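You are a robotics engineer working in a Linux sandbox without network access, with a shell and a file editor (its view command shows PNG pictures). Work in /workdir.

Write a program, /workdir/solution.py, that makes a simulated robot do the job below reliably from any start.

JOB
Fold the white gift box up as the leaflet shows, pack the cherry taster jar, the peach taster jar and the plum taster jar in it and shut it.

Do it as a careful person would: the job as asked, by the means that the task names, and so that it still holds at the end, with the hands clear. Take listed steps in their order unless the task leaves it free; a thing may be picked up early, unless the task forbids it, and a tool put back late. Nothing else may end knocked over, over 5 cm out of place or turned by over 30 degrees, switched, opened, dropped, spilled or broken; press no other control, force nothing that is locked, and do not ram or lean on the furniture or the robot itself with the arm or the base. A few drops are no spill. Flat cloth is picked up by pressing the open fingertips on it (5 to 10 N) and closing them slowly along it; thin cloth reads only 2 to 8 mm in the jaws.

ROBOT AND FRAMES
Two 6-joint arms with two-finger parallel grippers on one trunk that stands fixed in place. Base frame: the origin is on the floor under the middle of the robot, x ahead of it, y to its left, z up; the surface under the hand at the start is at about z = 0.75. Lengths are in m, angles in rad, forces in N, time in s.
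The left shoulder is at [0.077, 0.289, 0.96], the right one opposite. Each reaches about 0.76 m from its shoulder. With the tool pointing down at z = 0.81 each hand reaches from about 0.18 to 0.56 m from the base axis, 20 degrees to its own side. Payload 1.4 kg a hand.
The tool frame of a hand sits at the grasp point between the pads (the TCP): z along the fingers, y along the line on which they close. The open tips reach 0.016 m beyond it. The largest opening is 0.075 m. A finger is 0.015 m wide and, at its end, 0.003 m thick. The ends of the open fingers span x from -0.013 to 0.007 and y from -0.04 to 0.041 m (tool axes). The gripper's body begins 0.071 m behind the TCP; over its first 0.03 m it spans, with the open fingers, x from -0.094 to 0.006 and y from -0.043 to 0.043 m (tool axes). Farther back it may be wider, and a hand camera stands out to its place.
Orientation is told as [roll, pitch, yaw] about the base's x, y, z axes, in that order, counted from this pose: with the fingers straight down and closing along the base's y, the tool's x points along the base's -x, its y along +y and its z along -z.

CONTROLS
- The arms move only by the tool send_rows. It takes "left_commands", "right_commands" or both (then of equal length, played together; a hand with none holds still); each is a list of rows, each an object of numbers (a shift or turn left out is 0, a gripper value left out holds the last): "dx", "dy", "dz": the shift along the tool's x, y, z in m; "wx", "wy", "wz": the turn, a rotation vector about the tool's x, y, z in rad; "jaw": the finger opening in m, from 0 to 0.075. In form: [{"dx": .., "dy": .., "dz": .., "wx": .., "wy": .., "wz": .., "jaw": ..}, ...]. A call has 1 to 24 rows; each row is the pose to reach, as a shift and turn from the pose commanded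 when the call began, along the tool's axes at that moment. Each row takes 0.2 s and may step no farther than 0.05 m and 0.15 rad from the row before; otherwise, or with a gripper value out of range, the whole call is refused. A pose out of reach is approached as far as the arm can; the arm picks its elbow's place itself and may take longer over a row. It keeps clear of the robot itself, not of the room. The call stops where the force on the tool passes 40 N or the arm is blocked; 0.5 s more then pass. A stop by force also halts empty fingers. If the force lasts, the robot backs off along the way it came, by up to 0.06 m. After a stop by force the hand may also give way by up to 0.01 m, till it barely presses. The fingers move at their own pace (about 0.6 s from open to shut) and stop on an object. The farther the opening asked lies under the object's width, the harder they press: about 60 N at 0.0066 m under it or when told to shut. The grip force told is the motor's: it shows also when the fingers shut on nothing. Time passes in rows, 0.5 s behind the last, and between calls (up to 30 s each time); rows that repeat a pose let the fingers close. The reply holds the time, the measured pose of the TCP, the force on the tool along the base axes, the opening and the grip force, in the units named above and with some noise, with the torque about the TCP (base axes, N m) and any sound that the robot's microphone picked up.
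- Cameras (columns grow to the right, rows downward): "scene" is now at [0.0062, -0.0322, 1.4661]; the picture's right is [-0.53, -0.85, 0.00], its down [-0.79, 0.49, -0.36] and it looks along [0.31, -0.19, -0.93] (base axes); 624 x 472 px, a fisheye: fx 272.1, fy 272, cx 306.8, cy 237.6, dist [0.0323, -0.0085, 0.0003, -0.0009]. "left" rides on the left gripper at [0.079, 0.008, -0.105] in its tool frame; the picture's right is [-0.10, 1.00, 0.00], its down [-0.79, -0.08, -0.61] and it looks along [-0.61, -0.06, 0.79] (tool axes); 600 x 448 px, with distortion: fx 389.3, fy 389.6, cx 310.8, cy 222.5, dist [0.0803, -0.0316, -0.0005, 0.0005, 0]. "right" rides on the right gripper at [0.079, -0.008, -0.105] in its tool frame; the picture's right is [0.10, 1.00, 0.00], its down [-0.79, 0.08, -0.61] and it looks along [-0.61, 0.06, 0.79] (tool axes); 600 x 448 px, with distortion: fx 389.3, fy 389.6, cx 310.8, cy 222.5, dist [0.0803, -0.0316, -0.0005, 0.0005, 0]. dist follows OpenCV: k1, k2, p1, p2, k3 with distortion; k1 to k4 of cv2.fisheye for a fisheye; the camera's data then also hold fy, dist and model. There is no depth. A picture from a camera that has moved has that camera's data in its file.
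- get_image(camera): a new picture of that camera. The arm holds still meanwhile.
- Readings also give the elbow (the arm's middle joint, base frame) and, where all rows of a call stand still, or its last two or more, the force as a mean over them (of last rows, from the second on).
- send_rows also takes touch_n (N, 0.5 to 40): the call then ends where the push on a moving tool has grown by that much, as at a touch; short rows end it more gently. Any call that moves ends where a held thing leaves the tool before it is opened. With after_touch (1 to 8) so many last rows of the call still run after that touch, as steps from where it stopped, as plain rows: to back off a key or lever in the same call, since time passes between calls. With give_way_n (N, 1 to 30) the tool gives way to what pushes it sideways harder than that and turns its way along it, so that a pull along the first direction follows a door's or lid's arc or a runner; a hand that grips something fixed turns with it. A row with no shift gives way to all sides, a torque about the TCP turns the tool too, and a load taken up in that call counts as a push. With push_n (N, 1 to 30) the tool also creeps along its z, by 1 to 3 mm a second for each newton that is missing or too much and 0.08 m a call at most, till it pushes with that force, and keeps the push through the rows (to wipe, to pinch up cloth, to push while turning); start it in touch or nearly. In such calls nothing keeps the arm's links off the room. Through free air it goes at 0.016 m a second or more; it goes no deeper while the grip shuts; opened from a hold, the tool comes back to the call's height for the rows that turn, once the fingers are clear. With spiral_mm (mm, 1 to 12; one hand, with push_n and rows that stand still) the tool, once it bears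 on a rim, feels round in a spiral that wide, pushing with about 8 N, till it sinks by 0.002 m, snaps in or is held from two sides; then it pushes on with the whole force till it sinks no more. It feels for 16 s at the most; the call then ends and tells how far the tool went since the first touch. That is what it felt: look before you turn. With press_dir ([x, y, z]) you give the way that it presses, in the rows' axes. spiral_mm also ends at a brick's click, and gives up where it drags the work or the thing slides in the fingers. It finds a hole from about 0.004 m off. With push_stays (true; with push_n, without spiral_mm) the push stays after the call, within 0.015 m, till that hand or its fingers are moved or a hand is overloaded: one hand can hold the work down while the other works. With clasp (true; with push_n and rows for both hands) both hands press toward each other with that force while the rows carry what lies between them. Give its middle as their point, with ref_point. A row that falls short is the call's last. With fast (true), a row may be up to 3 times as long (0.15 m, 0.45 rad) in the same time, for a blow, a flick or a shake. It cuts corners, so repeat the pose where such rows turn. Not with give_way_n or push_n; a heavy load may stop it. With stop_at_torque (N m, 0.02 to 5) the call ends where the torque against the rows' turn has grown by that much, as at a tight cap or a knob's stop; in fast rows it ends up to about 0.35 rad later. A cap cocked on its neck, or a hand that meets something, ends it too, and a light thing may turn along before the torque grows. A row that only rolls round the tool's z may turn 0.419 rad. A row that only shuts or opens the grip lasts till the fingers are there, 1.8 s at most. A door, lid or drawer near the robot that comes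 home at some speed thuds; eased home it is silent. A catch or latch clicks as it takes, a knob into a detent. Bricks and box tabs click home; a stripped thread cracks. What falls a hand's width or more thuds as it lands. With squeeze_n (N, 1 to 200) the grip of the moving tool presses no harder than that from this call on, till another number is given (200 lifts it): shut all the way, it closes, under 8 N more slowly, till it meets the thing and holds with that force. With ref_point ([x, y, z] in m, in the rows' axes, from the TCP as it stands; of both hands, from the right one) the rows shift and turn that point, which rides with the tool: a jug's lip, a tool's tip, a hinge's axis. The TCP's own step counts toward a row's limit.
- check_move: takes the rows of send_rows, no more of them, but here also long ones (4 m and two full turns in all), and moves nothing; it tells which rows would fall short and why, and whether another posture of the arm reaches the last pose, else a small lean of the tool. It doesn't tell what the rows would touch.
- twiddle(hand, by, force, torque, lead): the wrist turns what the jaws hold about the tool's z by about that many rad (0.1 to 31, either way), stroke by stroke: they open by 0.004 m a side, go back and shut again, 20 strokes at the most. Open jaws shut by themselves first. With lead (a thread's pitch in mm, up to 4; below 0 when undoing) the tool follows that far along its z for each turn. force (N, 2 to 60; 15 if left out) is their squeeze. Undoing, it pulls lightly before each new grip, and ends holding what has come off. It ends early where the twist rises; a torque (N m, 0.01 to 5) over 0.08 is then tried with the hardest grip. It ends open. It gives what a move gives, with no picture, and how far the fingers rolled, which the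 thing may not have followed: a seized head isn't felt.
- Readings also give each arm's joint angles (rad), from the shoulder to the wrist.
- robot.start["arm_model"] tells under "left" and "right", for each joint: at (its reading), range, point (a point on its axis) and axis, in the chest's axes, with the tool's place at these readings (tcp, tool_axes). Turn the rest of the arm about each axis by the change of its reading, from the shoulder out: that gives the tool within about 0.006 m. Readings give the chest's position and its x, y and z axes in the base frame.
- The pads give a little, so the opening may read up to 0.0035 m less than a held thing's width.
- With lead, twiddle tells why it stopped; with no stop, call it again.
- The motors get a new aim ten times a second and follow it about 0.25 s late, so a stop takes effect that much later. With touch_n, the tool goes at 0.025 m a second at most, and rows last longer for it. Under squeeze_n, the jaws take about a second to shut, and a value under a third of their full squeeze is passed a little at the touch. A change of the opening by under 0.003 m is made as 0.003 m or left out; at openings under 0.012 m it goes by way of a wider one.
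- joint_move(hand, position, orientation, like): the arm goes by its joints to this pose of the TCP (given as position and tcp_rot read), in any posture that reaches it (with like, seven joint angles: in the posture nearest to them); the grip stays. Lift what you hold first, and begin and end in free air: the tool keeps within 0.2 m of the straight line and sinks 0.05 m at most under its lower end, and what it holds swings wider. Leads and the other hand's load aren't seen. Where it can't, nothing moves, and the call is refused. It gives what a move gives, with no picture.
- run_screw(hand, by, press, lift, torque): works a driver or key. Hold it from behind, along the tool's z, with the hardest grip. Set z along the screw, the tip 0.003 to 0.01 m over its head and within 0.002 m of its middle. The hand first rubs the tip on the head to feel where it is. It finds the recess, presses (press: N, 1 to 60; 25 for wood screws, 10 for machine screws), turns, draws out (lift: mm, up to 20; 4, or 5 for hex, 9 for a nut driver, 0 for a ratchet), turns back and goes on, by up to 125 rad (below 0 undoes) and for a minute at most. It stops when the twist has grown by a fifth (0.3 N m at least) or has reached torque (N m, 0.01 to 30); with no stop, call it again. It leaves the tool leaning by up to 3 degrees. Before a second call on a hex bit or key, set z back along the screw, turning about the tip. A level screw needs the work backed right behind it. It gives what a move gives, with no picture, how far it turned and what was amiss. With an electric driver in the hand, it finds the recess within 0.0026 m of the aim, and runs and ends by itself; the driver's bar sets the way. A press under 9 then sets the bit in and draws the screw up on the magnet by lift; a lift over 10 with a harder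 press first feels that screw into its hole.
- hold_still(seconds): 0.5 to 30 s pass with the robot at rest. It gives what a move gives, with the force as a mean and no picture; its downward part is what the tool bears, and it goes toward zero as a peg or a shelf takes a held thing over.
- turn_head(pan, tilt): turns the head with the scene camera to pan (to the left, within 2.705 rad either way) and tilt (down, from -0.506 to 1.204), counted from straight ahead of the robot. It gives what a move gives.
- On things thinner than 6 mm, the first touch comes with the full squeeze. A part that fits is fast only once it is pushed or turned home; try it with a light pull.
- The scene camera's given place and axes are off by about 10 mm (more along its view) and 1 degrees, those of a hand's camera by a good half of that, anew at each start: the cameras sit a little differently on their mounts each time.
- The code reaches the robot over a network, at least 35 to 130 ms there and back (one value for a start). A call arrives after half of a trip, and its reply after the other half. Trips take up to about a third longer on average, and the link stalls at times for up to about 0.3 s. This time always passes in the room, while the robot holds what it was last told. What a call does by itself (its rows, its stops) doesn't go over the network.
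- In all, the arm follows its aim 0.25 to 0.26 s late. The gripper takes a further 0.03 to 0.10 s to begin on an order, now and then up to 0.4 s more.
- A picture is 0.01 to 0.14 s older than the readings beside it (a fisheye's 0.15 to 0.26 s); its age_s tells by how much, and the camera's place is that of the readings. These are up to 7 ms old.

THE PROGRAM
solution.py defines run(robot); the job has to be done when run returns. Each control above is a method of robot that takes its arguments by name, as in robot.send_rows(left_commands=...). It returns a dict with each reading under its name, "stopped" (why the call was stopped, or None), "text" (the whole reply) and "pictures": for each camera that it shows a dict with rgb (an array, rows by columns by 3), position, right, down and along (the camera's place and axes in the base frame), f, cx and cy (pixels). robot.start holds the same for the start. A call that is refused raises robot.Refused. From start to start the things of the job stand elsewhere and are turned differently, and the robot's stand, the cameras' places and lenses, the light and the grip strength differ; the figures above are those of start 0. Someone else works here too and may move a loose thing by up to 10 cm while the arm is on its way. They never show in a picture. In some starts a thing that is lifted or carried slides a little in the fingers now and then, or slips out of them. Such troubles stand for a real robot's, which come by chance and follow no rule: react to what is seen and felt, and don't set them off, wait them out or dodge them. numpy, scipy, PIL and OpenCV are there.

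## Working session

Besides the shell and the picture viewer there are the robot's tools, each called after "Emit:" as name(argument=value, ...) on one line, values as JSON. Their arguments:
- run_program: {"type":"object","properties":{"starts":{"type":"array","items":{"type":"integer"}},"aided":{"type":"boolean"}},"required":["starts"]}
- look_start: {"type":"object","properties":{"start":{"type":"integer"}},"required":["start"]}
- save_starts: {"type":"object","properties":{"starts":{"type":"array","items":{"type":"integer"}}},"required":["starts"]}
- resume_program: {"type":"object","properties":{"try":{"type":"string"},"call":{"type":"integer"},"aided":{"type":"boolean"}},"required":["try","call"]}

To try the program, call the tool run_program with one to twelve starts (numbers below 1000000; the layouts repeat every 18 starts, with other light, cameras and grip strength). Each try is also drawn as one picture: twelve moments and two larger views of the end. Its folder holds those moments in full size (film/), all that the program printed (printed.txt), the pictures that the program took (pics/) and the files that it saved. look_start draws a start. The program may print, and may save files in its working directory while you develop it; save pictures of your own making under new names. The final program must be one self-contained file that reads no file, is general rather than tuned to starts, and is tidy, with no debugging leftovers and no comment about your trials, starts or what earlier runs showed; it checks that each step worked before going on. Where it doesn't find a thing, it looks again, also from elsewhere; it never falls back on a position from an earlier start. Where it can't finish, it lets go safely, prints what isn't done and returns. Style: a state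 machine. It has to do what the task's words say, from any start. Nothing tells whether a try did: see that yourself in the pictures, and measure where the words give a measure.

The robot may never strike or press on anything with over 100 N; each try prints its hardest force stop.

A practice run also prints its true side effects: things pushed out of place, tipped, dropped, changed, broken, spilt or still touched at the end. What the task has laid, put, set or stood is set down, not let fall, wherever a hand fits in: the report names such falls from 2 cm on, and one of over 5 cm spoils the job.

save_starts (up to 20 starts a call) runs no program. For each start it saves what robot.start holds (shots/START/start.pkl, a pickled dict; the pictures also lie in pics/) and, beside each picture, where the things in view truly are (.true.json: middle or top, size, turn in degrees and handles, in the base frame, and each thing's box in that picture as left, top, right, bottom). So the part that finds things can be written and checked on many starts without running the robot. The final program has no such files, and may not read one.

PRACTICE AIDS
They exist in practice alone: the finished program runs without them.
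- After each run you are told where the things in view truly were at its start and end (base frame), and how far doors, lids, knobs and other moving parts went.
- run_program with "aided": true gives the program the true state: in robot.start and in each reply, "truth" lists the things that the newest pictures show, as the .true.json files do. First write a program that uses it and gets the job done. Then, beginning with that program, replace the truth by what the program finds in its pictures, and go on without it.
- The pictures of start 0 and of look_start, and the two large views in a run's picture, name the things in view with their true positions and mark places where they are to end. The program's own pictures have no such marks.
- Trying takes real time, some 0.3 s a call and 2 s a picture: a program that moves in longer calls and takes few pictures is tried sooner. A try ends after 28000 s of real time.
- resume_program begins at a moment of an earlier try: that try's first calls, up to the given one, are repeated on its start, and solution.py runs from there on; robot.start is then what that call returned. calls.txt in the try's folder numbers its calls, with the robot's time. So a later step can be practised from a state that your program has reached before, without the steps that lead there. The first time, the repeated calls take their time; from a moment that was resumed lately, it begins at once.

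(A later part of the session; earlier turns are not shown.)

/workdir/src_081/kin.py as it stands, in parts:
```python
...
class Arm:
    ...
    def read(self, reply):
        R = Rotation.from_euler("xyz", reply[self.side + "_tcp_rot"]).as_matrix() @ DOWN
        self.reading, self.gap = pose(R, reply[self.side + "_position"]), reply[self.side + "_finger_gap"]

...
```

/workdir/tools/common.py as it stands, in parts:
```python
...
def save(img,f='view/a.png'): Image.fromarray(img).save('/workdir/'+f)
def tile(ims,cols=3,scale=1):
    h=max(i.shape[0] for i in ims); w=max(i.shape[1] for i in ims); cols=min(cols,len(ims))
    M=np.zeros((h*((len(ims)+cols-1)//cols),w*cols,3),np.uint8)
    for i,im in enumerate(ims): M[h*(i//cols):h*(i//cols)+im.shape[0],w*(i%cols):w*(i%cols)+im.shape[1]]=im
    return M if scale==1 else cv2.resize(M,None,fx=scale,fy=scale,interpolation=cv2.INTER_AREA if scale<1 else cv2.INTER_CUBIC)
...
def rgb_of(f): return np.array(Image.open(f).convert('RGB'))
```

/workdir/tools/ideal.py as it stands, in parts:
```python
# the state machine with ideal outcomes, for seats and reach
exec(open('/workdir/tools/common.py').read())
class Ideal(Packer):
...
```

View /workdir/view/a.png

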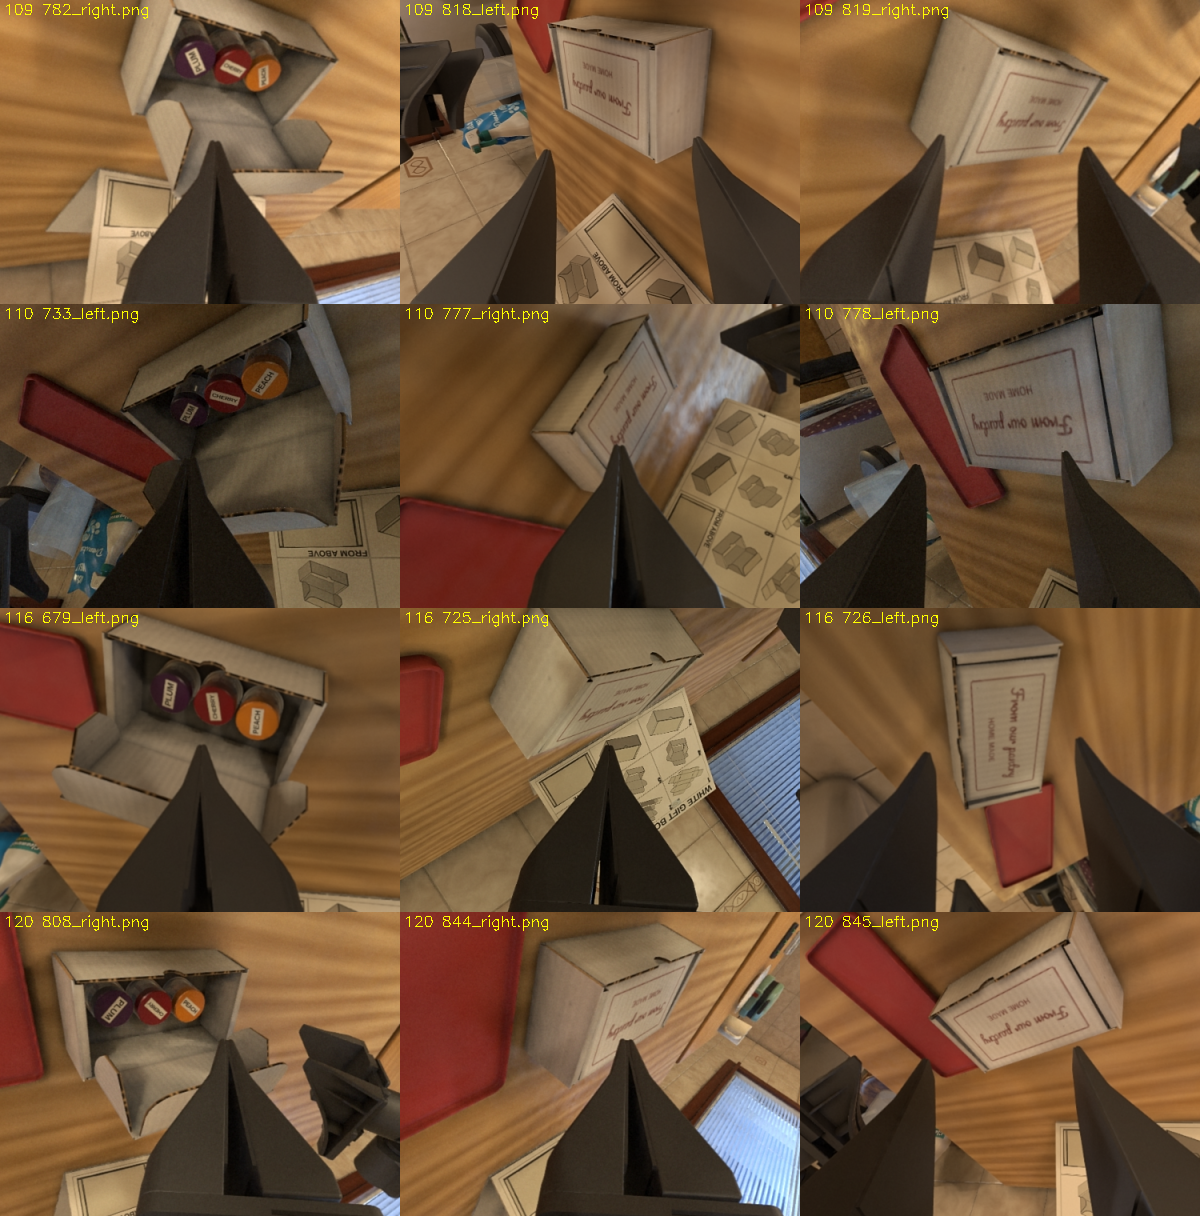

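Emit:
run_program(starts=[111,112,119,126,133,135,139,142])

```text
start 111: the program ran to its end; ended at 743 s after 262 calls; force stops 0; side effects: none; picture: runs/082_start111/film.png
truly, at the start (base frame, m): white gift box middle [0.393, 0.142, 0.751], turned -56.0 degrees; cherry taster jar middle [0.543, -0.19, 0.773], turned 86.0 degrees; white gift box inside top [0.396, 0.145, 0.753], turned -56.0 degrees; peach taster jar middle [0.463, -0.185, 0.773], turned 86.0 degrees; plum taster jar middle [0.383, -0.18, 0.773], turned 86.0 degrees; white gift box front wall middle [0.325, 0.097, 0.751], turned to 0.0 degrees (shut 90.0, open 0.0); white gift box left front ear middle [0.263, 0.19, 0.751], turned to -0.0 degrees (shut 90.0, open 0.0); white gift box left outer wall middle [0.324, 0.245, 0.751], turned to -0.0 degrees (shut 90.0, open 0.0); white gift box left wall top middle [0.305, 0.273, 0.751], turned to -0.0 degrees (shut 90.0, open 0.0); white gift box right front ear middle [0.389, 0.004, 0.751], turned to -0.0 degrees (shut 90.0, open 0.0); white gift box left inner wall middle [0.286, 0.3, 0.751], turned to -0.0 degrees (shut 90.0, open 0.0); white gift box back wall middle [0.461, 0.188, 0.751], turned to -0.0 degrees (shut 90.0, open 0.0); white gift box left back ear middle [0.397, 0.281, 0.751], turned to 0.0 degrees (shut 90.0, open 0.0); white gift box right outer wall middle [0.462, 0.04, 0.751], turned to -0.0 degrees (shut 90.0, open 0.0); white gift box right wall top middle [0.481, 0.012, 0.751], turned to -0.0 degrees (shut 90.0, open 0.0); white gift box right back ear middle [0.523, 0.094, 0.751], turned to 0.0 degrees (shut 90.0, open 0.0)
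truly, at the end (base frame, m): white gift box middle [0.418, 0.192, 0.751], turned -86.0 degrees; cherry taster jar middle [0.543, -0.19, 0.773], turned 86.0 degrees; white gift box inside top [0.422, 0.192, 0.753], turned -86.0 degrees; peach taster jar middle [0.463, -0.185, 0.773], turned 86.0 degrees; plum taster jar middle [0.383, -0.18, 0.773], turned 86.0 degrees; white gift box left front ear middle [0.341, 0.3, 0.774], turned to 0.9 degrees (shut 90.0, open 0.0); white gift box left inner wall middle [0.406, 0.382, 0.753], turned to 0.1 degrees (shut 90.0, open 0.0); white gift box left wall top middle [0.408, 0.349, 0.752], turned to 0.4 degrees (shut 90.0, open 0.0); white gift box left outer wall middle [0.41, 0.316, 0.752], turned to 0.7 degrees (shut 90.0, open 0.0); white gift box front wall middle [0.347, 0.187, 0.775], turned to 50.5 degrees (shut 90.0, open 0.0); white gift box left back ear middle [0.484, 0.309, 0.771], turned to -1.4 degrees (shut 90.0, open 0.0); white gift box left lid wing middle [0.545, 0.304, 0.825], turned to -1.2 degrees (shut 90.0, open 0.0); white gift box back wall middle [0.492, 0.197, 0.772], turned to 42.1 degrees (shut 90.0, open 0.0); taster jar tray middle [0.463, -0.185, 0.755], turned 86.0 degrees; white gift box lid middle [0.552, 0.2, 0.825], turned to -0.7 degrees (shut 90.0, open 0.0); white gift box right front ear middle [0.354, 0.075, 0.774], turned to -1.3 degrees (shut 90.0, open 0.0)
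truly, parts that move: white gift box front wall turns from 90 (shut) to 0 (open) degrees: 0 at the start, 0 to 50.5 on the way, 50.5 at the end; white gift box left front ear turns from 90 (shut) to 0 (open) degrees: -0 at the start, -0 to 1.1 on the way, 0.9 at the end; white gift box left outer wall turns from 90 (shut) to 0 (open) degrees: -0 at the start, -0 to 3.1 on the way, 0.7 at the end; white gift box left wall top turns from 90 (shut) to 0 (open) degrees: -0 at the start, -0.1 to 0.5 on the way, 0.4 at the end; white gift box right front ear turns from 90 (shut) to 0 (open) degrees: -0 at the start, -3.4 to -0 on the way, -1.3 at the end; white gift box left inner wall turns from 90 (shut) to 0 (open) degrees: -0 at the start, -0 to 0.1 on the way, 0.1 at the end; white gift box back wall turns from 90 (shut) to 0 (open) degrees: -0 at the start, -0 to 114.6 on the way, 42.1 at the end; white gift box left back ear turns from 90 (shut) to 0 (open) degrees: 0 at the start, -3.2 to 0.1 on the way, -1.4 at the end
Not done: crease the front wall; crease the back wall; fold the right front ear in; fold the right back ear in; fold the left front ear in; fold the left back ear in; raise the right side wall; raise the left side wall; roll the right side wall over; roll the left side wall over; pack the cherry jar; pack the peach jar; pack the plum jar; fold the right wing; fold the left wing; fold the tuck; crease the tuck; crease the right wing; crease the left wing; shut the lid

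start 112: the program ran to its end; ended at 1561 s after 700 calls; force stops 0; side effects: none; picture: runs/082_start112/film.png
truly, at the start (base frame, m): white gift box middle [0.408, 0.2, 0.751], turned -83.0 degrees; cherry taster jar middle [0.442, -0.189, 0.773], turned 154.0 degrees; peach taster jar middle [0.408, -0.261, 0.773], turned 154.0 degrees; plum taster jar middle [0.373, -0.333, 0.773], turned 154.0 degrees; white gift box right front ear middle [0.342, 0.079, 0.751], turned to -0.0 degrees (shut 90.0, open 0.0); white gift box front wall middle [0.327, 0.19, 0.751], turned to 0.0 degrees (shut 90.0, open 0.0); white gift box right outer wall middle [0.423, 0.077, 0.751], turned to -0.0 degrees (shut 90.0, open 0.0); white gift box right wall top middle [0.427, 0.044, 0.751], turned to -0.0 degrees (shut 90.0, open 0.0); white gift box right inner wall middle [0.431, 0.011, 0.751], turned to -0.0 degrees (shut 90.0, open 0.0); white gift box left front ear middle [0.314, 0.302, 0.751], turned to -0.0 degrees (shut 90.0, open 0.0); taster jar tray middle [0.408, -0.261, 0.755], turned 154.0 degrees; white gift box right back ear middle [0.502, 0.099, 0.751], turned to 0.0 degrees (shut 90.0, open 0.0); white gift box back wall middle [0.49, 0.21, 0.751], turned to -0.0 degrees (shut 90.0, open 0.0); white gift box left outer wall middle [0.393, 0.323, 0.751], turned to -0.0 degrees (shut 90.0, open 0.0); white gift box left wall top middle [0.389, 0.357, 0.751], turned to -0.0 degrees (shut 90.0, open 0.0); white gift box left back ear middle [0.474, 0.322, 0.751], turned to 0.0 degrees (shut 90.0, open 0.0)
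truly, at the end (base frame, m): taster jar tray middle [0.408, -0.261, 0.755], turned 154.0 degrees; white gift box left wall top middle [0.388, 0.097, 0.812], turned to 94.3 degrees (shut 90.0, open 0.0); white gift box left outer wall middle [0.388, 0.1, 0.782], turned to 89.6 degrees (shut 90.0, open 0.0); white gift box left inner wall middle [0.389, 0.093, 0.782], turned to 85.0 degrees (shut 90.0, open 0.0); white gift box left lid wing middle [0.391, 0.089, 0.788], turned to 89.0 degrees (shut 90.0, open 0.0); white gift box right wall top middle [0.412, -0.082, 0.813], turned to 85.7 degrees (shut 90.0, open 0.0); white gift box right front ear middle [0.383, -0.086, 0.781], turned to 89.4 degrees (shut 90.0, open 0.0); white gift box right outer wall middle [0.413, -0.085, 0.782], turned to 89.6 degrees (shut 90.0, open 0.0); white gift box right inner wall middle [0.412, -0.078, 0.783], turned to 93.6 degrees (shut 90.0, open 0.0)
truly, parts that move: white gift box right front ear turns from 90 (shut) to 0 (open) degrees: -0 at the start, -75.7 to 171 on the way, 89.4 at the end; white gift box front wall turns from 90 (shut) to 0 (open) degrees: 0 at the start, 0 to 160.3 on the way, 89.2 at the end; white gift box right outer wall turns from 90 (shut) to 0 (open) degrees: -0 at the start, -0 to 90.4 on the way, 89.6 at the end; white gift box right wall top turns from 90 (shut) to 0 (open) degrees: -0 at the start, -0 to 99 on the way, 85.7 at the end; white gift box right inner wall turns from 90 (shut) to 0 (open) degrees: -0 at the start, -0 to 110.9 on the way, 93.6 at the end; white gift box left front ear turns from 90 (shut) to 0 (open) degrees: -0 at the start, -75.7 to 171.1 on the way, 89.5 at the end; white gift box right back ear turns from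 90 (shut) to 0 (open) degrees: 0 at the start, -9.2 to 155.8 on the way, 89.5 at the end; white gift box back wall turns from 90 (shut) to 0 (open) degrees: -0 at the start, -0 to 146 on the way, 91.2 at the end
The box is folded, packed and shut.

start 119: the program ran to its end; ended at 1736 s after 728 calls; force stops 0; side effects: none; picture: runs/082_start119/film.png
truly, at the start (base frame, m): white gift box middle [0.34, 0.17, 0.751], turned -64.0 degrees; cherry taster jar middle [0.503, -0.14, 0.773], turned 85.0 degrees; white gift box inside top [0.344, 0.171, 0.753], turned -64.0 degrees; peach taster jar middle [0.423, -0.134, 0.773], turned 85.0 degrees; plum taster jar middle [0.344, -0.127, 0.773], turned 85.0 degrees; white gift box front wall middle [0.267, 0.134, 0.751], turned to 0.0 degrees (shut 90.0, open 0.0); white gift box right front ear middle [0.317, 0.033, 0.751], turned to -0.0 degrees (shut 90.0, open 0.0); white gift box right outer wall middle [0.395, 0.058, 0.751], turned to -0.0 degrees (shut 90.0, open 0.0); white gift box back wall middle [0.414, 0.206, 0.751], turned to -0.0 degrees (shut 90.0, open 0.0); white gift box right wall top middle [0.41, 0.028, 0.751], turned to -0.0 degrees (shut 90.0, open 0.0); white gift box left front ear middle [0.218, 0.235, 0.751], turned to -0.0 degrees (shut 90.0, open 0.0); white gift box right back ear middle [0.462, 0.104, 0.751], turned to 0.0 degrees (shut 90.0, open 0.0); white gift box left outer wall middle [0.286, 0.281, 0.751], turned to -0.0 degrees (shut 90.0, open 0.0); white gift box right inner wall middle [0.424, -0.002, 0.751], turned to -0.0 degrees (shut 90.0, open 0.0); white gift box left back ear middle [0.363, 0.306, 0.751], turned to 0.0 degrees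 (shut 90.0, open 0.0); white gift box left wall top middle [0.271, 0.311, 0.751], turned to -0.0 degrees (shut 90.0, open 0.0)
truly, at the end (base frame, m): white gift box left wall top middle [0.356, 0.146, 0.812], turned to 94.7 degrees (shut 90.0, open 0.0); white gift box left outer wall middle [0.355, 0.149, 0.782], turned to 89.6 degrees (shut 90.0, open 0.0); white gift box left inner wall middle [0.356, 0.142, 0.782], turned to 84.6 degrees (shut 90.0, open 0.0); white gift box left lid wing middle [0.358, 0.138, 0.788], turned to 89.0 degrees (shut 90.0, open 0.0); taster jar tray middle [0.423, -0.134, 0.755], turned 85.0 degrees; white gift box lid middle [0.367, 0.056, 0.81], turned to 91.5 degrees (shut 90.0, open 0.0); white gift box front wall middle [0.315, 0.05, 0.782], turned to 89.3 degrees (shut 90.0, open 0.0); white gift box tuck flap middle [0.318, 0.05, 0.781], turned to 88.1 degrees (shut 90.0, open 0.0); white gift box right wall top middle [0.377, -0.034, 0.813], turned to 83.4 degrees (shut 90.0, open 0.0)
truly, parts that move: white gift box front wall turns from 90 (shut) to 0 (open) degrees: 0 at the start, 0 to 160.4 on the way, 89.3 at the end; white gift box right front ear turns from 90 (shut) to 0 (open) degrees: -0 at the start, -76 to 170.2 on the way, 89.4 at the end; white gift box right outer wall turns from 90 (shut) to 0 (open) degrees: -0 at the start, -0 to 90.4 on the way, 89.6 at the end; white gift box back wall turns from 90 (shut) to 0 (open) degrees: -0 at the start, -0 to 142.2 on the way, 91.2 at the end; white gift box right wall top turns from 90 (shut) to 0 (open) degrees: -0 at the start, -0 to 91.8 on the way, 83.4 at the end; white gift box left front ear turns from 90 (shut) to 0 (open) degrees: -0 at the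 start, -76 to 171.9 on the way, 89.4 at the end; white gift box right back ear turns from 90 (shut) to 0 (open) degrees: 0 at the start, -0.9 to 154.2 on the way, 89.5 at the end; white gift box left outer wall turns from 90 (shut) to 0 (open) degrees: -0 at the start, -0 to 90.4 on the way, 89.6 at the end
The box is folded, packed and shut.

start 126: the program ran to its end; ended at 1627 s after 719 calls; force stops 1, the hardest at 40 N; side effects: none; picture: runs/082_start126/film.png
truly, at the start (base frame, m): white gift box middle [0.439, 0.144, 0.751], turned 48.0 degrees; cherry taster jar middle [0.357, -0.165, 0.773], turned -96.0 degrees; white gift box inside top [0.437, 0.146, 0.753], turned 48.0 degrees; peach taster jar middle [0.437, -0.173, 0.773], turned -96.0 degrees; plum taster jar middle [0.517, -0.181, 0.773], turned -96.0 degrees; white gift box left back ear middle [0.304, 0.114, 0.751], turned to 0.0 degrees (shut 90.0, open 0.0); white gift box left lid wing middle [0.249, 0.175, 0.751], turned to 0.0 degrees (shut 90.0, open 0.0); white gift box left outer wall middle [0.357, 0.051, 0.751], turned to -0.0 degrees (shut 90.0, open 0.0); white gift box back wall middle [0.378, 0.199, 0.751], turned to -0.0 degrees (shut 90.0, open 0.0); white gift box left wall top middle [0.334, 0.026, 0.751], turned to -0.0 degrees (shut 90.0, open 0.0); white gift box lid middle [0.319, 0.252, 0.751], turned to -0.0 degrees (shut 90.0, open 0.0); white gift box left inner wall middle [0.312, 0.002, 0.751], turned to -0.0 degrees (shut 90.0, open 0.0); white gift box left front ear middle [0.424, 0.006, 0.751], turned to -0.0 degrees (shut 90.0, open 0.0); white gift box tuck flap middle [0.262, 0.303, 0.751], turned to -0.0 degrees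 (shut 90.0, open 0.0); white gift box front wall middle [0.5, 0.089, 0.751], turned to 0.0 degrees (shut 90.0, open 0.0); white gift box right back ear middle [0.455, 0.281, 0.751], turned to 0.0 degrees (shut 90.0, open 0.0)
truly, at the end (base frame, m): white gift box middle [0.4, 0.016, 0.751], turned -82.0 degrees; white gift box left wall top middle [0.388, 0.106, 0.812], turned to 94.2 degrees (shut 90.0, open 0.0); taster jar tray middle [0.437, -0.173, 0.755], turned -96.0 degrees; white gift box left outer wall middle [0.388, 0.109, 0.782], turned to 89.6 degrees (shut 90.0, open 0.0); white gift box left inner wall middle [0.389, 0.102, 0.782], turned to 85.1 degrees (shut 90.0, open 0.0); white gift box left lid wing middle [0.39, 0.097, 0.788], turned to 91.7 degrees (shut 90.0, open 0.0); white gift box right wall top middle [0.412, -0.073, 0.813], turned to 84.5 degrees (shut 90.0, open 0.0); white gift box right outer wall middle [0.412, -0.076, 0.782], turned to 89.6 degrees (shut 90.0, open 0.0); white gift box right inner wall middle [0.411, -0.069, 0.783], turned to 94.8 degrees (shut 90.0, open 0.0)
truly, parts that move: white gift box left back ear turns from 90 (shut) to 0 (open) degrees: 0 at the start, -22.6 to 152.9 on the way, 89.5 at the end; white gift box left lid wing turns from 90 (shut) to 0 (open) degrees: 0 at the start, -0.1 to 154.5 on the way, 91.7 at the end; white gift box left outer wall turns from 90 (shut) to 0 (open) degrees: -0 at the start, -0 to 90.4 on the way, 89.6 at the end; white gift box back wall turns from 90 (shut) to 0 (open) degrees: -0 at the start, -0 to 146.1 on the way, 91.2 at the end; white gift box left wall top turns from 90 (shut) to 0 (open) degrees: -0 at the start, -0 to 98.9 on the way, 94.2 at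 the end; white gift box lid turns from 90 (shut) to 0 (open) degrees: -0 at the start, -6.6 to 91.4 on the way, 91.4 at the end; white gift box left inner wall turns from 90 (shut) to 0 (open) degrees: -0 at the start, -0 to 110.1 on the way, 85.1 at the end; white gift box left front ear turns from 90 (shut) to 0 (open) degrees: -0 at the start, -76.2 to 172 on the way, 89.5 at the end
fold: a move was stopped: stopped in row 6 (left hand): the force on the tool passed its limit at 40 N (the readings are from after the stop); the commanded pose is now the measured one
The box is folded, packed and shut.

start 133: the program ran to its end; ended at 1639 s after 703 calls; force stops 0; side effects: none; picture: runs/082_start133/film.png
truly, at the start (base frame, m): white gift box middle [0.417, 0.014, 0.751], turned -27.0 degrees; cherry taster jar middle [0.608, -0.286, 0.773], turned 62.0 degrees; white gift box inside top [0.419, 0.018, 0.753], turned -27.0 degrees; peach taster jar middle [0.537, -0.249, 0.773], turned 62.0 degrees; plum taster jar middle [0.466, -0.211, 0.773], turned 62.0 degrees; white gift box left wall top middle [0.277, 0.087, 0.751], turned to -0.0 degrees (shut 90.0, open 0.0); white gift box left outer wall middle [0.307, 0.071, 0.751], turned to -0.0 degrees (shut 90.0, open 0.0); white gift box left front ear middle [0.28, -0.006, 0.751], turned to -0.0 degrees (shut 90.0, open 0.0); white gift box left inner wall middle [0.248, 0.102, 0.751], turned to -0.0 degrees (shut 90.0, open 0.0); white gift box left back ear middle [0.354, 0.137, 0.751], turned to 0.0 degrees (shut 90.0, open 0.0); white gift box front wall middle [0.38, -0.058, 0.751], turned to 0.0 degrees (shut 90.0, open 0.0); white gift box back wall middle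 [0.455, 0.087, 0.751], turned to -0.0 degrees (shut 90.0, open 0.0); white gift box left lid wing middle [0.399, 0.207, 0.751], turned to 0.0 degrees (shut 90.0, open 0.0); taster jar tray middle [0.537, -0.249, 0.755], turned 62.0 degrees; white gift box right front ear middle [0.48, -0.109, 0.751], turned to -0.0 degrees (shut 90.0, open 0.0); white gift box lid middle [0.492, 0.159, 0.751], turned to -0.0 degrees (shut 90.0, open 0.0)
truly, at the end (base frame, m): white gift box middle [0.428, 0.01, 0.751], turned -83.0 degrees; white gift box left wall top middle [0.417, 0.1, 0.812], turned to 94.7 degrees (shut 90.0, open 0.0); taster jar tray middle [0.537, -0.249, 0.755], turned 62.0 degrees; white gift box left front ear middle [0.388, 0.096, 0.781], turned to 89.4 degrees (shut 90.0, open 0.0); white gift box left outer wall middle [0.417, 0.103, 0.782], turned to 89.6 degrees (shut 90.0, open 0.0); white gift box left inner wall middle [0.418, 0.096, 0.782], turned to 84.6 degrees (shut 90.0, open 0.0); white gift box left lid wing middle [0.42, 0.092, 0.788], turned to 89.0 degrees (shut 90.0, open 0.0); white gift box right wall top middle [0.438, -0.079, 0.813], turned to 85.2 degrees (shut 90.0, open 0.0); white gift box right outer wall middle [0.438, -0.083, 0.782], turned to 89.6 degrees (shut 90.0, open 0.0); white gift box right inner wall middle [0.438, -0.076, 0.783], turned to 94.1 degrees (shut 90.0, open 0.0); white gift box right lid wing middle [0.438, -0.071, 0.788], turned to 90.8 degrees (shut 90.0, open 0.0)
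truly, parts that move: white gift box left wall top turns from 90 (shut) to 0 (open) degrees: -0 at the start, -0 to 98.7 on the way, 94.7 at the end; white gift box left outer wall turns from 90 (shut) to 0 (open) degrees: -0 at the start, -0 to 90.3 on the way, 89.6 at the end; white gift box left front ear turns from 90 (shut) to 0 (open) degrees: -0 at the start, -75.4 to 171.4 on the way, 89.4 at the end; white gift box left inner wall turns from 90 (shut) to 0 (open) degrees: -0 at the start, -0 to 111 on the way, 84.6 at the end; white gift box left back ear turns from 90 (shut) to 0 (open) degrees: 0 at the start, -21.3 to 157.8 on the way, 89.5 at the end; white gift box front wall turns from 90 (shut) to 0 (open) degrees: 0 at the start, 0 to 160.2 on the way, 89.3 at the end; white gift box back wall turns from 90 (shut) to 0 (open) degrees: -0 at the start, -0 to 145.6 on the way, 91.2 at the end; white gift box left lid wing turns from 90 (shut) to 0 (open) degrees: 0 at the start, 0 to 151.4 on the way, 89 at the end
The box is folded, packed and shut.

start 135: the program ran to its end; ended at 2050 s after 873 calls; force stops 0; side effects: none; picture: runs/082_start135/film.png
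truly, at the start (base frame, m): white gift box middle [0.397, 0.162, 0.751], turned -102.0 degrees; cherry taster jar middle [0.484, -0.069, 0.773], turned -125.0 degrees; white gift box inside top [0.401, 0.161, 0.753], turned -102.0 degrees; peach taster jar middle [0.549, -0.116, 0.773], turned -125.0 degrees; plum taster jar middle [0.614, -0.162, 0.773], turned -125.0 degrees; white gift box front wall middle [0.317, 0.179, 0.751], turned to 0.0 degrees (shut 90.0, open 0.0); white gift box left front ear middle [0.341, 0.289, 0.751], turned to -0.0 degrees (shut 90.0, open 0.0); white gift box left outer wall middle [0.422, 0.284, 0.751], turned to -0.0 degrees (shut 90.0, open 0.0); white gift box left wall top middle [0.429, 0.317, 0.751], turned to -0.0 degrees (shut 90.0, open 0.0); white gift box right front ear middle [0.295, 0.069, 0.751], turned to -0.0 degrees (shut 90.0, open 0.0); white gift box back wall middle [0.477, 0.145, 0.751], turned to -0.0 degrees (shut 90.0, open 0.0); white gift box left back ear middle [0.499, 0.256, 0.751], turned to 0.0 degrees (shut 90.0, open 0.0); white gift box left inner wall middle [0.436, 0.349, 0.751], turned to -0.0 degrees (shut 90.0, open 0.0); white gift box right outer wall middle [0.371, 0.041, 0.751], turned to -0.0 degrees (shut 90.0, open 0.0); white gift box right wall top middle [0.364, 0.008, 0.751], turned to -0.0 degrees (shut 90.0, open 0.0); white gift box right back ear middle [0.453, 0.036, 0.751], turned to 0.0 degrees (shut 90.0, open 0.0)
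truly, at the end (base frame, m): white gift box left wall top middle [0.459, 0.157, 0.813], turned to 85.7 degrees (shut 90.0, open 0.0); white gift box front wall middle [0.363, 0.116, 0.782], turned to 89.3 degrees (shut 90.0, open 0.0); white gift box tuck flap middle [0.365, 0.114, 0.781], turned to 88.1 degrees (shut 90.0, open 0.0); white gift box left outer wall middle [0.461, 0.159, 0.782], turned to 89.6 degrees (shut 90.0, open 0.0); white gift box left lid wing middle [0.455, 0.149, 0.788], turned to 89.0 degrees (shut 90.0, open 0.0); white gift box left inner wall middle [0.456, 0.153, 0.783], turned to 93.6 degrees (shut 90.0, open 0.0); white gift box lid middle [0.405, 0.084, 0.81], turned to 91.5 degrees (shut 90.0, open 0.0); gift box leaflet middle [0.656, 0.42, 0.883], turned -41.0 degrees; white gift box right front ear middle [0.327, 0.03, 0.781], turned to 89.4 degrees (shut 90.0, open 0.0); white gift box right wall top middle [0.35, 0.012, 0.812], turned to 92.2 degrees (shut 90.0, open 0.0)
truly, parts that move: white gift box front wall turns from 90 (shut) to 0 (open) degrees: 0 at the start, -0.2 to 160.5 on the way, 89.3 at the end; white gift box left front ear turns from 90 (shut) to 0 (open) degrees: -0 at the start, -76.3 to 169.6 on the way, 89.4 at the end; white gift box left outer wall turns from 90 (shut) to 0 (open) degrees: -0 at the start, -0 to 90.4 on the way, 89.6 at the end; white gift box left wall top turns from 90 (shut) to 0 (open) degrees: -0 at the start, -0 to 98.8 on the way, 85.7 at the end; white gift box right front ear turns from 90 (shut) to 0 (open) degrees: -0 at the start, -76.3 to 164.2 on the way, 89.4 at the end; white gift box back wall turns from 90 (shut) to 0 (open) degrees: -0 at the start, -0 to 144.7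 on the way, 91.2 at the end; white gift box left back ear turns from 90 (shut) to 0 (open) degrees: 0 at the start, -6.8 to 165.6 on the way, 89.5 at the end; white gift box left inner wall turns from 90 (shut) to 0 (open) degrees: -0 at the start, -0.1 to 110 on the way, 93.6 at the end
The box is folded, packed and shut.

start 139: the program ran to its end; ended at 1903 s after 839 calls; force stops 1, the hardest at 40 N; side effects: none; picture: runs/082_start139/film.png
truly, at the start (base frame, m): white gift box middle [0.332, 0.126, 0.751], turned -67.0 degrees; cherry taster jar middle [0.257, -0.329, 0.773], turned -27.0 degrees; white gift box inside top [0.335, 0.127, 0.753], turned -67.0 degrees; peach taster jar middle [0.293, -0.257, 0.773], turned -27.0 degrees; plum taster jar middle [0.33, -0.186, 0.773], turned -27.0 degrees; taster jar tray middle [0.293, -0.257, 0.755], turned -27.0 degrees; white gift box front wall middle [0.256, 0.094, 0.751], turned to 0.0 degrees (shut 90.0, open 0.0); white gift box right front ear middle [0.301, -0.009, 0.751], turned to -0.0 degrees (shut 90.0, open 0.0); white gift box right outer wall middle [0.38, 0.012, 0.751], turned to -0.0 degrees (shut 90.0, open 0.0); white gift box left front ear middle [0.214, 0.198, 0.751], turned to -0.0 degrees (shut 90.0, open 0.0); white gift box right wall top middle [0.393, -0.02, 0.751], turned to -0.0 degrees (shut 90.0, open 0.0); white gift box back wall middle [0.408, 0.158, 0.751], turned to -0.0 degrees (shut 90.0, open 0.0); white gift box left outer wall middle [0.284, 0.24, 0.751], turned to -0.0 degrees (shut 90.0, open 0.0); white gift box right inner wall middle [0.406, -0.05, 0.751], turned to -0.0 degrees (shut 90.0, open 0.0); white gift box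 right back ear middle [0.45, 0.053, 0.751], turned to 0.0 degrees (shut 90.0, open 0.0); white gift box left wall top middle [0.271, 0.271, 0.751], turned to -0.0 degrees (shut 90.0, open 0.0)
truly, at the end (base frame, m): white gift box middle [0.38, 0.006, 0.751], turned -76.0 degrees; taster jar tray middle [0.293, -0.257, 0.755], turned -27.0 degrees; white gift box left wall top middle [0.358, 0.093, 0.812], turned to 93.3 degrees (shut 90.0, open 0.0); white gift box left outer wall middle [0.357, 0.097, 0.782], turned to 89.6 degrees (shut 90.0, open 0.0); white gift box left lid wing middle [0.361, 0.085, 0.788], turned to 92.1 degrees (shut 90.0, open 0.0); white gift box right wall top middle [0.402, -0.082, 0.813], turned to 83.6 degrees (shut 90.0, open 0.0); white gift box right outer wall middle [0.403, -0.085, 0.782], turned to 89.6 degrees (shut 90.0, open 0.0); white gift box right inner wall middle [0.401, -0.078, 0.784], turned to 95.7 degrees (shut 90.0, open 0.0)
truly, parts that move: white gift box front wall turns from 90 (shut) to 0 (open) degrees: 0 at the start, -0.1 to 159.7 on the way, 89.3 at the end; white gift box right front ear turns from 90 (shut) to 0 (open) degrees: -0 at the start, -73.9 to 170.6 on the way, 89.4 at the end; white gift box right outer wall turns from 90 (shut) to 0 (open) degrees: -0 at the start, -0 to 90.3 on the way, 89.6 at the end; white gift box left front ear turns from 90 (shut) to 0 (open) degrees: -0 at the start, -73.9 to 172 on the way, 89.5 at the end; white gift box right wall top turns from 90 (shut) to 0 (open) degrees: -0 at the start, -0 to 98.9 on the way, 83.6 at the end; white gift box back wall turns from 90 (shut) to 0 (open) degrees: -0 at the start, -0 to 146.2 on the way, 91.2 at the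 end; white gift box left outer wall turns from 90 (shut) to 0 (open) degrees: -0 at the start, -0 to 90.4 on the way, 89.6 at the end; white gift box right inner wall turns from 90 (shut) to 0 (open) degrees: -0 at the start, -0 to 109.9 on the way, 95.7 at the end
reseat: a move was stopped: stopped in row 6 (right hand): the force on the tool passed its limit at 40 N (the readings are from after the stop); the commanded pose is now the measured one
reseat: a move was stopped: stopped in row 14 (right hand): the arm was blocked (hand on something outside); the commanded pose is now the measured one
The box is folded, packed and shut.

start 142: the program ran to its end; ended at 1640 s after 721 calls; force stops 0; side effects: none; picture: runs/082_start142/film.png
truly, at the start (base frame, m): white gift box middle [0.325, 0.271, 0.751], turned -96.0 degrees; cherry taster jar middle [0.452, -0.12, 0.773], turned 121.0 degrees; white gift box inside top [0.329, 0.271, 0.753], turned -96.0 degrees; peach taster jar middle [0.383, -0.161, 0.773], turned 121.0 degrees; plum taster jar middle [0.315, -0.202, 0.773], turned 121.0 degrees; white gift box right outer wall middle [0.312, 0.148, 0.751], turned to -0.0 degrees (shut 90.0, open 0.0); white gift box right back ear middle [0.393, 0.151, 0.751], turned to 0.0 degrees (shut 90.0, open 0.0); white gift box back wall middle [0.407, 0.263, 0.751], turned to -0.0 degrees (shut 90.0, open 0.0); white gift box right wall top middle [0.309, 0.114, 0.751], turned to -0.0 degrees (shut 90.0, open 0.0); white gift box right front ear middle [0.233, 0.168, 0.751], turned to -0.0 degrees (shut 90.0, open 0.0); white gift box front wall middle [0.244, 0.28, 0.751], turned to 0.0 degrees (shut 90.0, open 0.0); white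 gift box right inner wall middle [0.305, 0.082, 0.751], turned to -0.0 degrees (shut 90.0, open 0.0); white gift box right lid wing middle [0.476, 0.15, 0.751], turned to 0.0 degrees (shut 90.0, open 0.0); taster jar tray middle [0.383, -0.161, 0.755], turned 121.0 degrees; white gift box lid middle [0.487, 0.254, 0.751], turned to -0.0 degrees (shut 90.0, open 0.0); white gift box left outer wall middle [0.338, 0.395, 0.751], turned to -0.0 degrees (shut 90.0, open 0.0)
truly, at the end (base frame, m): white gift box middle [0.383, 0.065, 0.751], turned -77.0 degrees; white gift box left wall top middle [0.364, 0.153, 0.812], turned to 94.6 degrees (shut 90.0, open 0.0); white gift box left outer wall middle [0.363, 0.156, 0.782], turned to 89.6 degrees (shut 90.0, open 0.0); white gift box left front ear middle [0.335, 0.146, 0.781], turned to 89.5 degrees (shut 90.0, open 0.0); white gift box left inner wall middle [0.364, 0.149, 0.782], turned to 84.7 degrees (shut 90.0, open 0.0); white gift box left lid wing middle [0.367, 0.144, 0.788], turned to 94.1 degrees (shut 90.0, open 0.0); taster jar tray middle [0.383, -0.161, 0.755], turned 121.0 degrees; white gift box lid middle [0.384, 0.065, 0.81], turned to 91.5 degrees (shut 90.0, open 0.0); white gift box front wall middle [0.333, 0.054, 0.782], turned to 89.2 degrees (shut 90.0, open 0.0); white gift box tuck flap middle [0.336, 0.054, 0.781], turned to 88.1 degrees (shut 90.0, open 0.0)
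truly, parts that move: white gift box right outer wall turns from 90 (shut) to 0 (open) degrees: -0 at the start, -0.1 to 90.3 on the way, 89.6 at the end; white gift box right back ear turns from 90 (shut) to 0 (open) degrees: 0 at the start, -21.4 to 157.7 on the way, 89.5 at the end; white gift box back wall turns from 90 (shut) to 0 (open) degrees: -0 at the start, -0 to 145.6 on the way, 91.2 at the end; white gift box right wall top turns from 90 (shut) to 0 (open) degrees: -0 at the start, -0.1 to 99 on the way, 85.2 at the end; white gift box right front ear turns from 90 (shut) to 0 (open) degrees: -0 at the start, -75.2 to 170.5 on the way, 89.4 at the end; white gift box front wall turns from 90 (shut) to 0 (open) degrees: 0 at the start, -1 to 160.1 on the way, 89.2 at the end; white gift box right inner wall turns from 90 (shut) to 0 (open) degrees: -0 at the start, -0 to 110.9 on the way, 94.1 at the end; white gift box right lid wing turns from 90 (shut) to 0 (open) degrees: 0 at the start, -0.1 to 152.9 on the way, 91 at the end
The box is folded, packed and shut.
```

```bash
cd /workdir; awk '{printf "%s:%s:%s ", $1,$2,substr($4,1,3)}' runs/082_start111/calls.txt | cut -c1200-; ls runs/082_start111/pics/*.png | sed 's/.*\///' | tr '\n' ' '
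```

```text
97:244.4:sen 98:246.3:sen 99:246.5:get 100:249.6:sen 101:255.0:sen 102:255.1:get 103:255.3:get 104:255.5:get 105:276.1:sen 106:279.8:sen 107:279.9:get 108:280.1:get 109:283.4:sen 110:285.9:sen 111:289.5:sen 112:290.8:sen 113:292.2:sen 114:292.4:get 115:297.6:sen 116:301.5:sen 117:301.6:get 118:301.8:get 119:302.0:get 120:320.6:sen 121:320.8:get 122:321.0:get 123:324.7:sen 124:327.0:sen 125:331.5:sen 126:332.5:sen 127:334.0:sen 128:334.1:get 129:340.0:sen 130:341.1:sen 131:346.8:sen 132:348.0:sen 133:348.2:get 134:348.4:get 135:348.6:get 136:359.0:sen 137:359.1:get 138:359.3:get 139:360.5:sen 140:362.9:sen 141:369.0:sen 142:371.2:sen 143:376.7:sen 144:378.5:sen 145:379.4:sen 146:384.8:sen 147:386.7:sen 148:386.8:get 149:390.3:sen 150:391.6:joi 151:396.8:sen 152:396.9:get 153:397.1:get 154:397.3:get 155:405.2:sen 156:405.4:get 157:405.6:get 158:406.7:sen 159:408.9:sen 160:413.5:sen 161:418.8:sen 162:420.6:sen 163:425.1:sen 164:426.9:sen 165:427.0:get 166:435.4:sen 167:436.6:sen 168:439.1:sen 169:439.2:get 170:439.4:get 171:439.6:get 172:450.9:sen 173:451.0:get 174:451.2:get 175:452.4:sen 176:454.6:sen 177:458.4:sen 178:462.8:sen 179:464.9:sen 180:477.5:hol 181:479.6:sen 182:481.4:sen 183:481.5:get 184:485.1:sen 185:490.4:sen 186:490.6:get 187:490.8:get 188:491.0:get 189:502.9:sen 190:503.0:get 191:503.2:get 192:504.4:sen 193:506.7:sen 194:510.3:sen 195:514.6:sen 196:516.6:sen 197:529.3:hol 198:531.5:sen 199:533.4:sen 200:533.5:get 201:541.3:sen 202:544.8:sen 203:545.0:get 204:545.1:get 205:545.3:get 206:563.7:sen 207:564.8:sen 208:564.9:get 209:565.1:get 210:566.2:sen 211:568.5:sen 212:574.1:sen 213:578.1:sen 214:580.2:sen 215:592.8:hol 216:595.1:sen 217:596.9:sen 218:597.1:get 219:602.8:sen 220:605.5:sen 221:605.7:get 222:605.9:get 223:606.1:get 224:623.7:sen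 225:623.9:get 226:624.0:get 227:625.2:sen 228:627.5:sen 229:630.4:sen 230:634.4:sen 231:636.5:sen 232:649.1:hol 233:651.4:sen 234:653.2:sen 235:653.4:get 236:658.7:sen 237:661.7:sen 238:661.9:get 239:662.1:get 240:662.2:get 241:677.5:sen 242:677.8:get 243:677.9:get 244:679.1:sen 245:681.4:sen 246:684.5:sen 247:688.6:sen 248:690.6:sen 249:703.3:hol 250:705.5:sen 251:707.4:sen 252:707.5:get 253:712.0:sen 254:715.2:sen 255:715.4:get 256:715.6:get 257:715.8:get 258:735.3:sen 259:735.5:get 260:735.7:get 261:740.3:sen 262:743.1:sen 
000_left.png 000_right.png 000_scene.png 005_scene.png 008_left.png 010_left.png 013_left.png 016_left.png 020_left.png 024_left.png 027_left.png 031_left.png 033_left.png 037_right.png 040_right.png 043_right.png 045_right.png 048_right.png 052_right.png 054_right.png 058_right.png 061_right.png 063_right.png 066_scene.png 069_scene.png 072_right.png 073_scene.png 082_scene.png 086_left.png 087_right.png 088_scene.png 090_left.png 091_scene.png 100_scene.png 103_right.png 104_left.png 105_scene.png 107_right.png 108_scene.png 119_scene.png 122_right.png 123_left.png 124_scene.png 128_right.png 129_scene.png 135_scene.png 138_left.png 139_right.png 140_scene.png 143_left.png 144_scene.png 150_scene.png 155_right.png 156_left.png 157_scene.png 159_left.png 160_scene.png 171_scene.png 175_left.png 176_right.png 177_scene.png 179_left.png 180_scene.png 189_scene.png 193_right.png 194_left.png 195_scene.png 197_left.png 198_scene.png 208_scene.png 211_right.png 212_left.png 213_scene.png 215_left.png 216_scene.png 226_scene.png 229_right.png 230_left.png 231_scene.png 234_left.png 235_scene.png 245_scene.png 248_right.png 249_left.png 250_scene.png 252_left.png 253_scene.png 262_scene.png 265_right.png 266_left.png 267_scene.png 269_left.png 270_scene.png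 279_scene.png 282_right.png 283_left.png 284_scene.png 286_left.png 287_scene.png 
```

View /workdir/runs/082_start111/film.png

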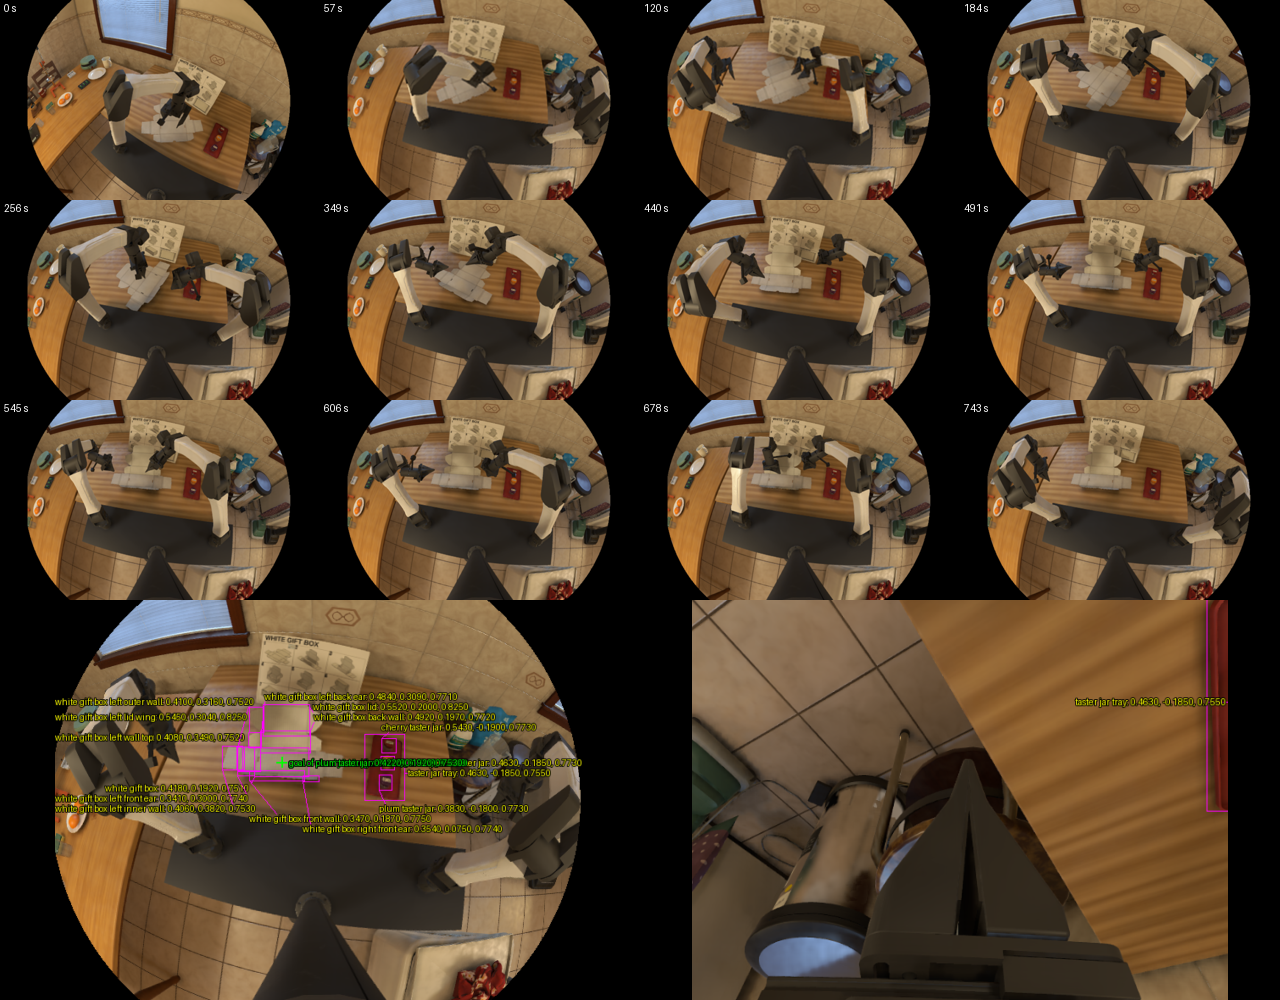

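```bash
cd /workdir; python3 - <<'EOF'
exec(open('/workdir/tools/common.py').read())
d='/workdir/runs/082_start111/pics/'
ims=[]
for n in ('122_right','123_left','138_left','139_right','155_right','156_left','175_left','176_right','193_right','194_left','282_right','283_left'):
    im=rgb_of(d+n+'.png')[:400].copy(); cv2.putText(im,n,(3,20),0,0.7,(255,255,0),2); ims.append(im)
save(tile(ims,3,0.75))
EOF
```

```text
(no output)
```

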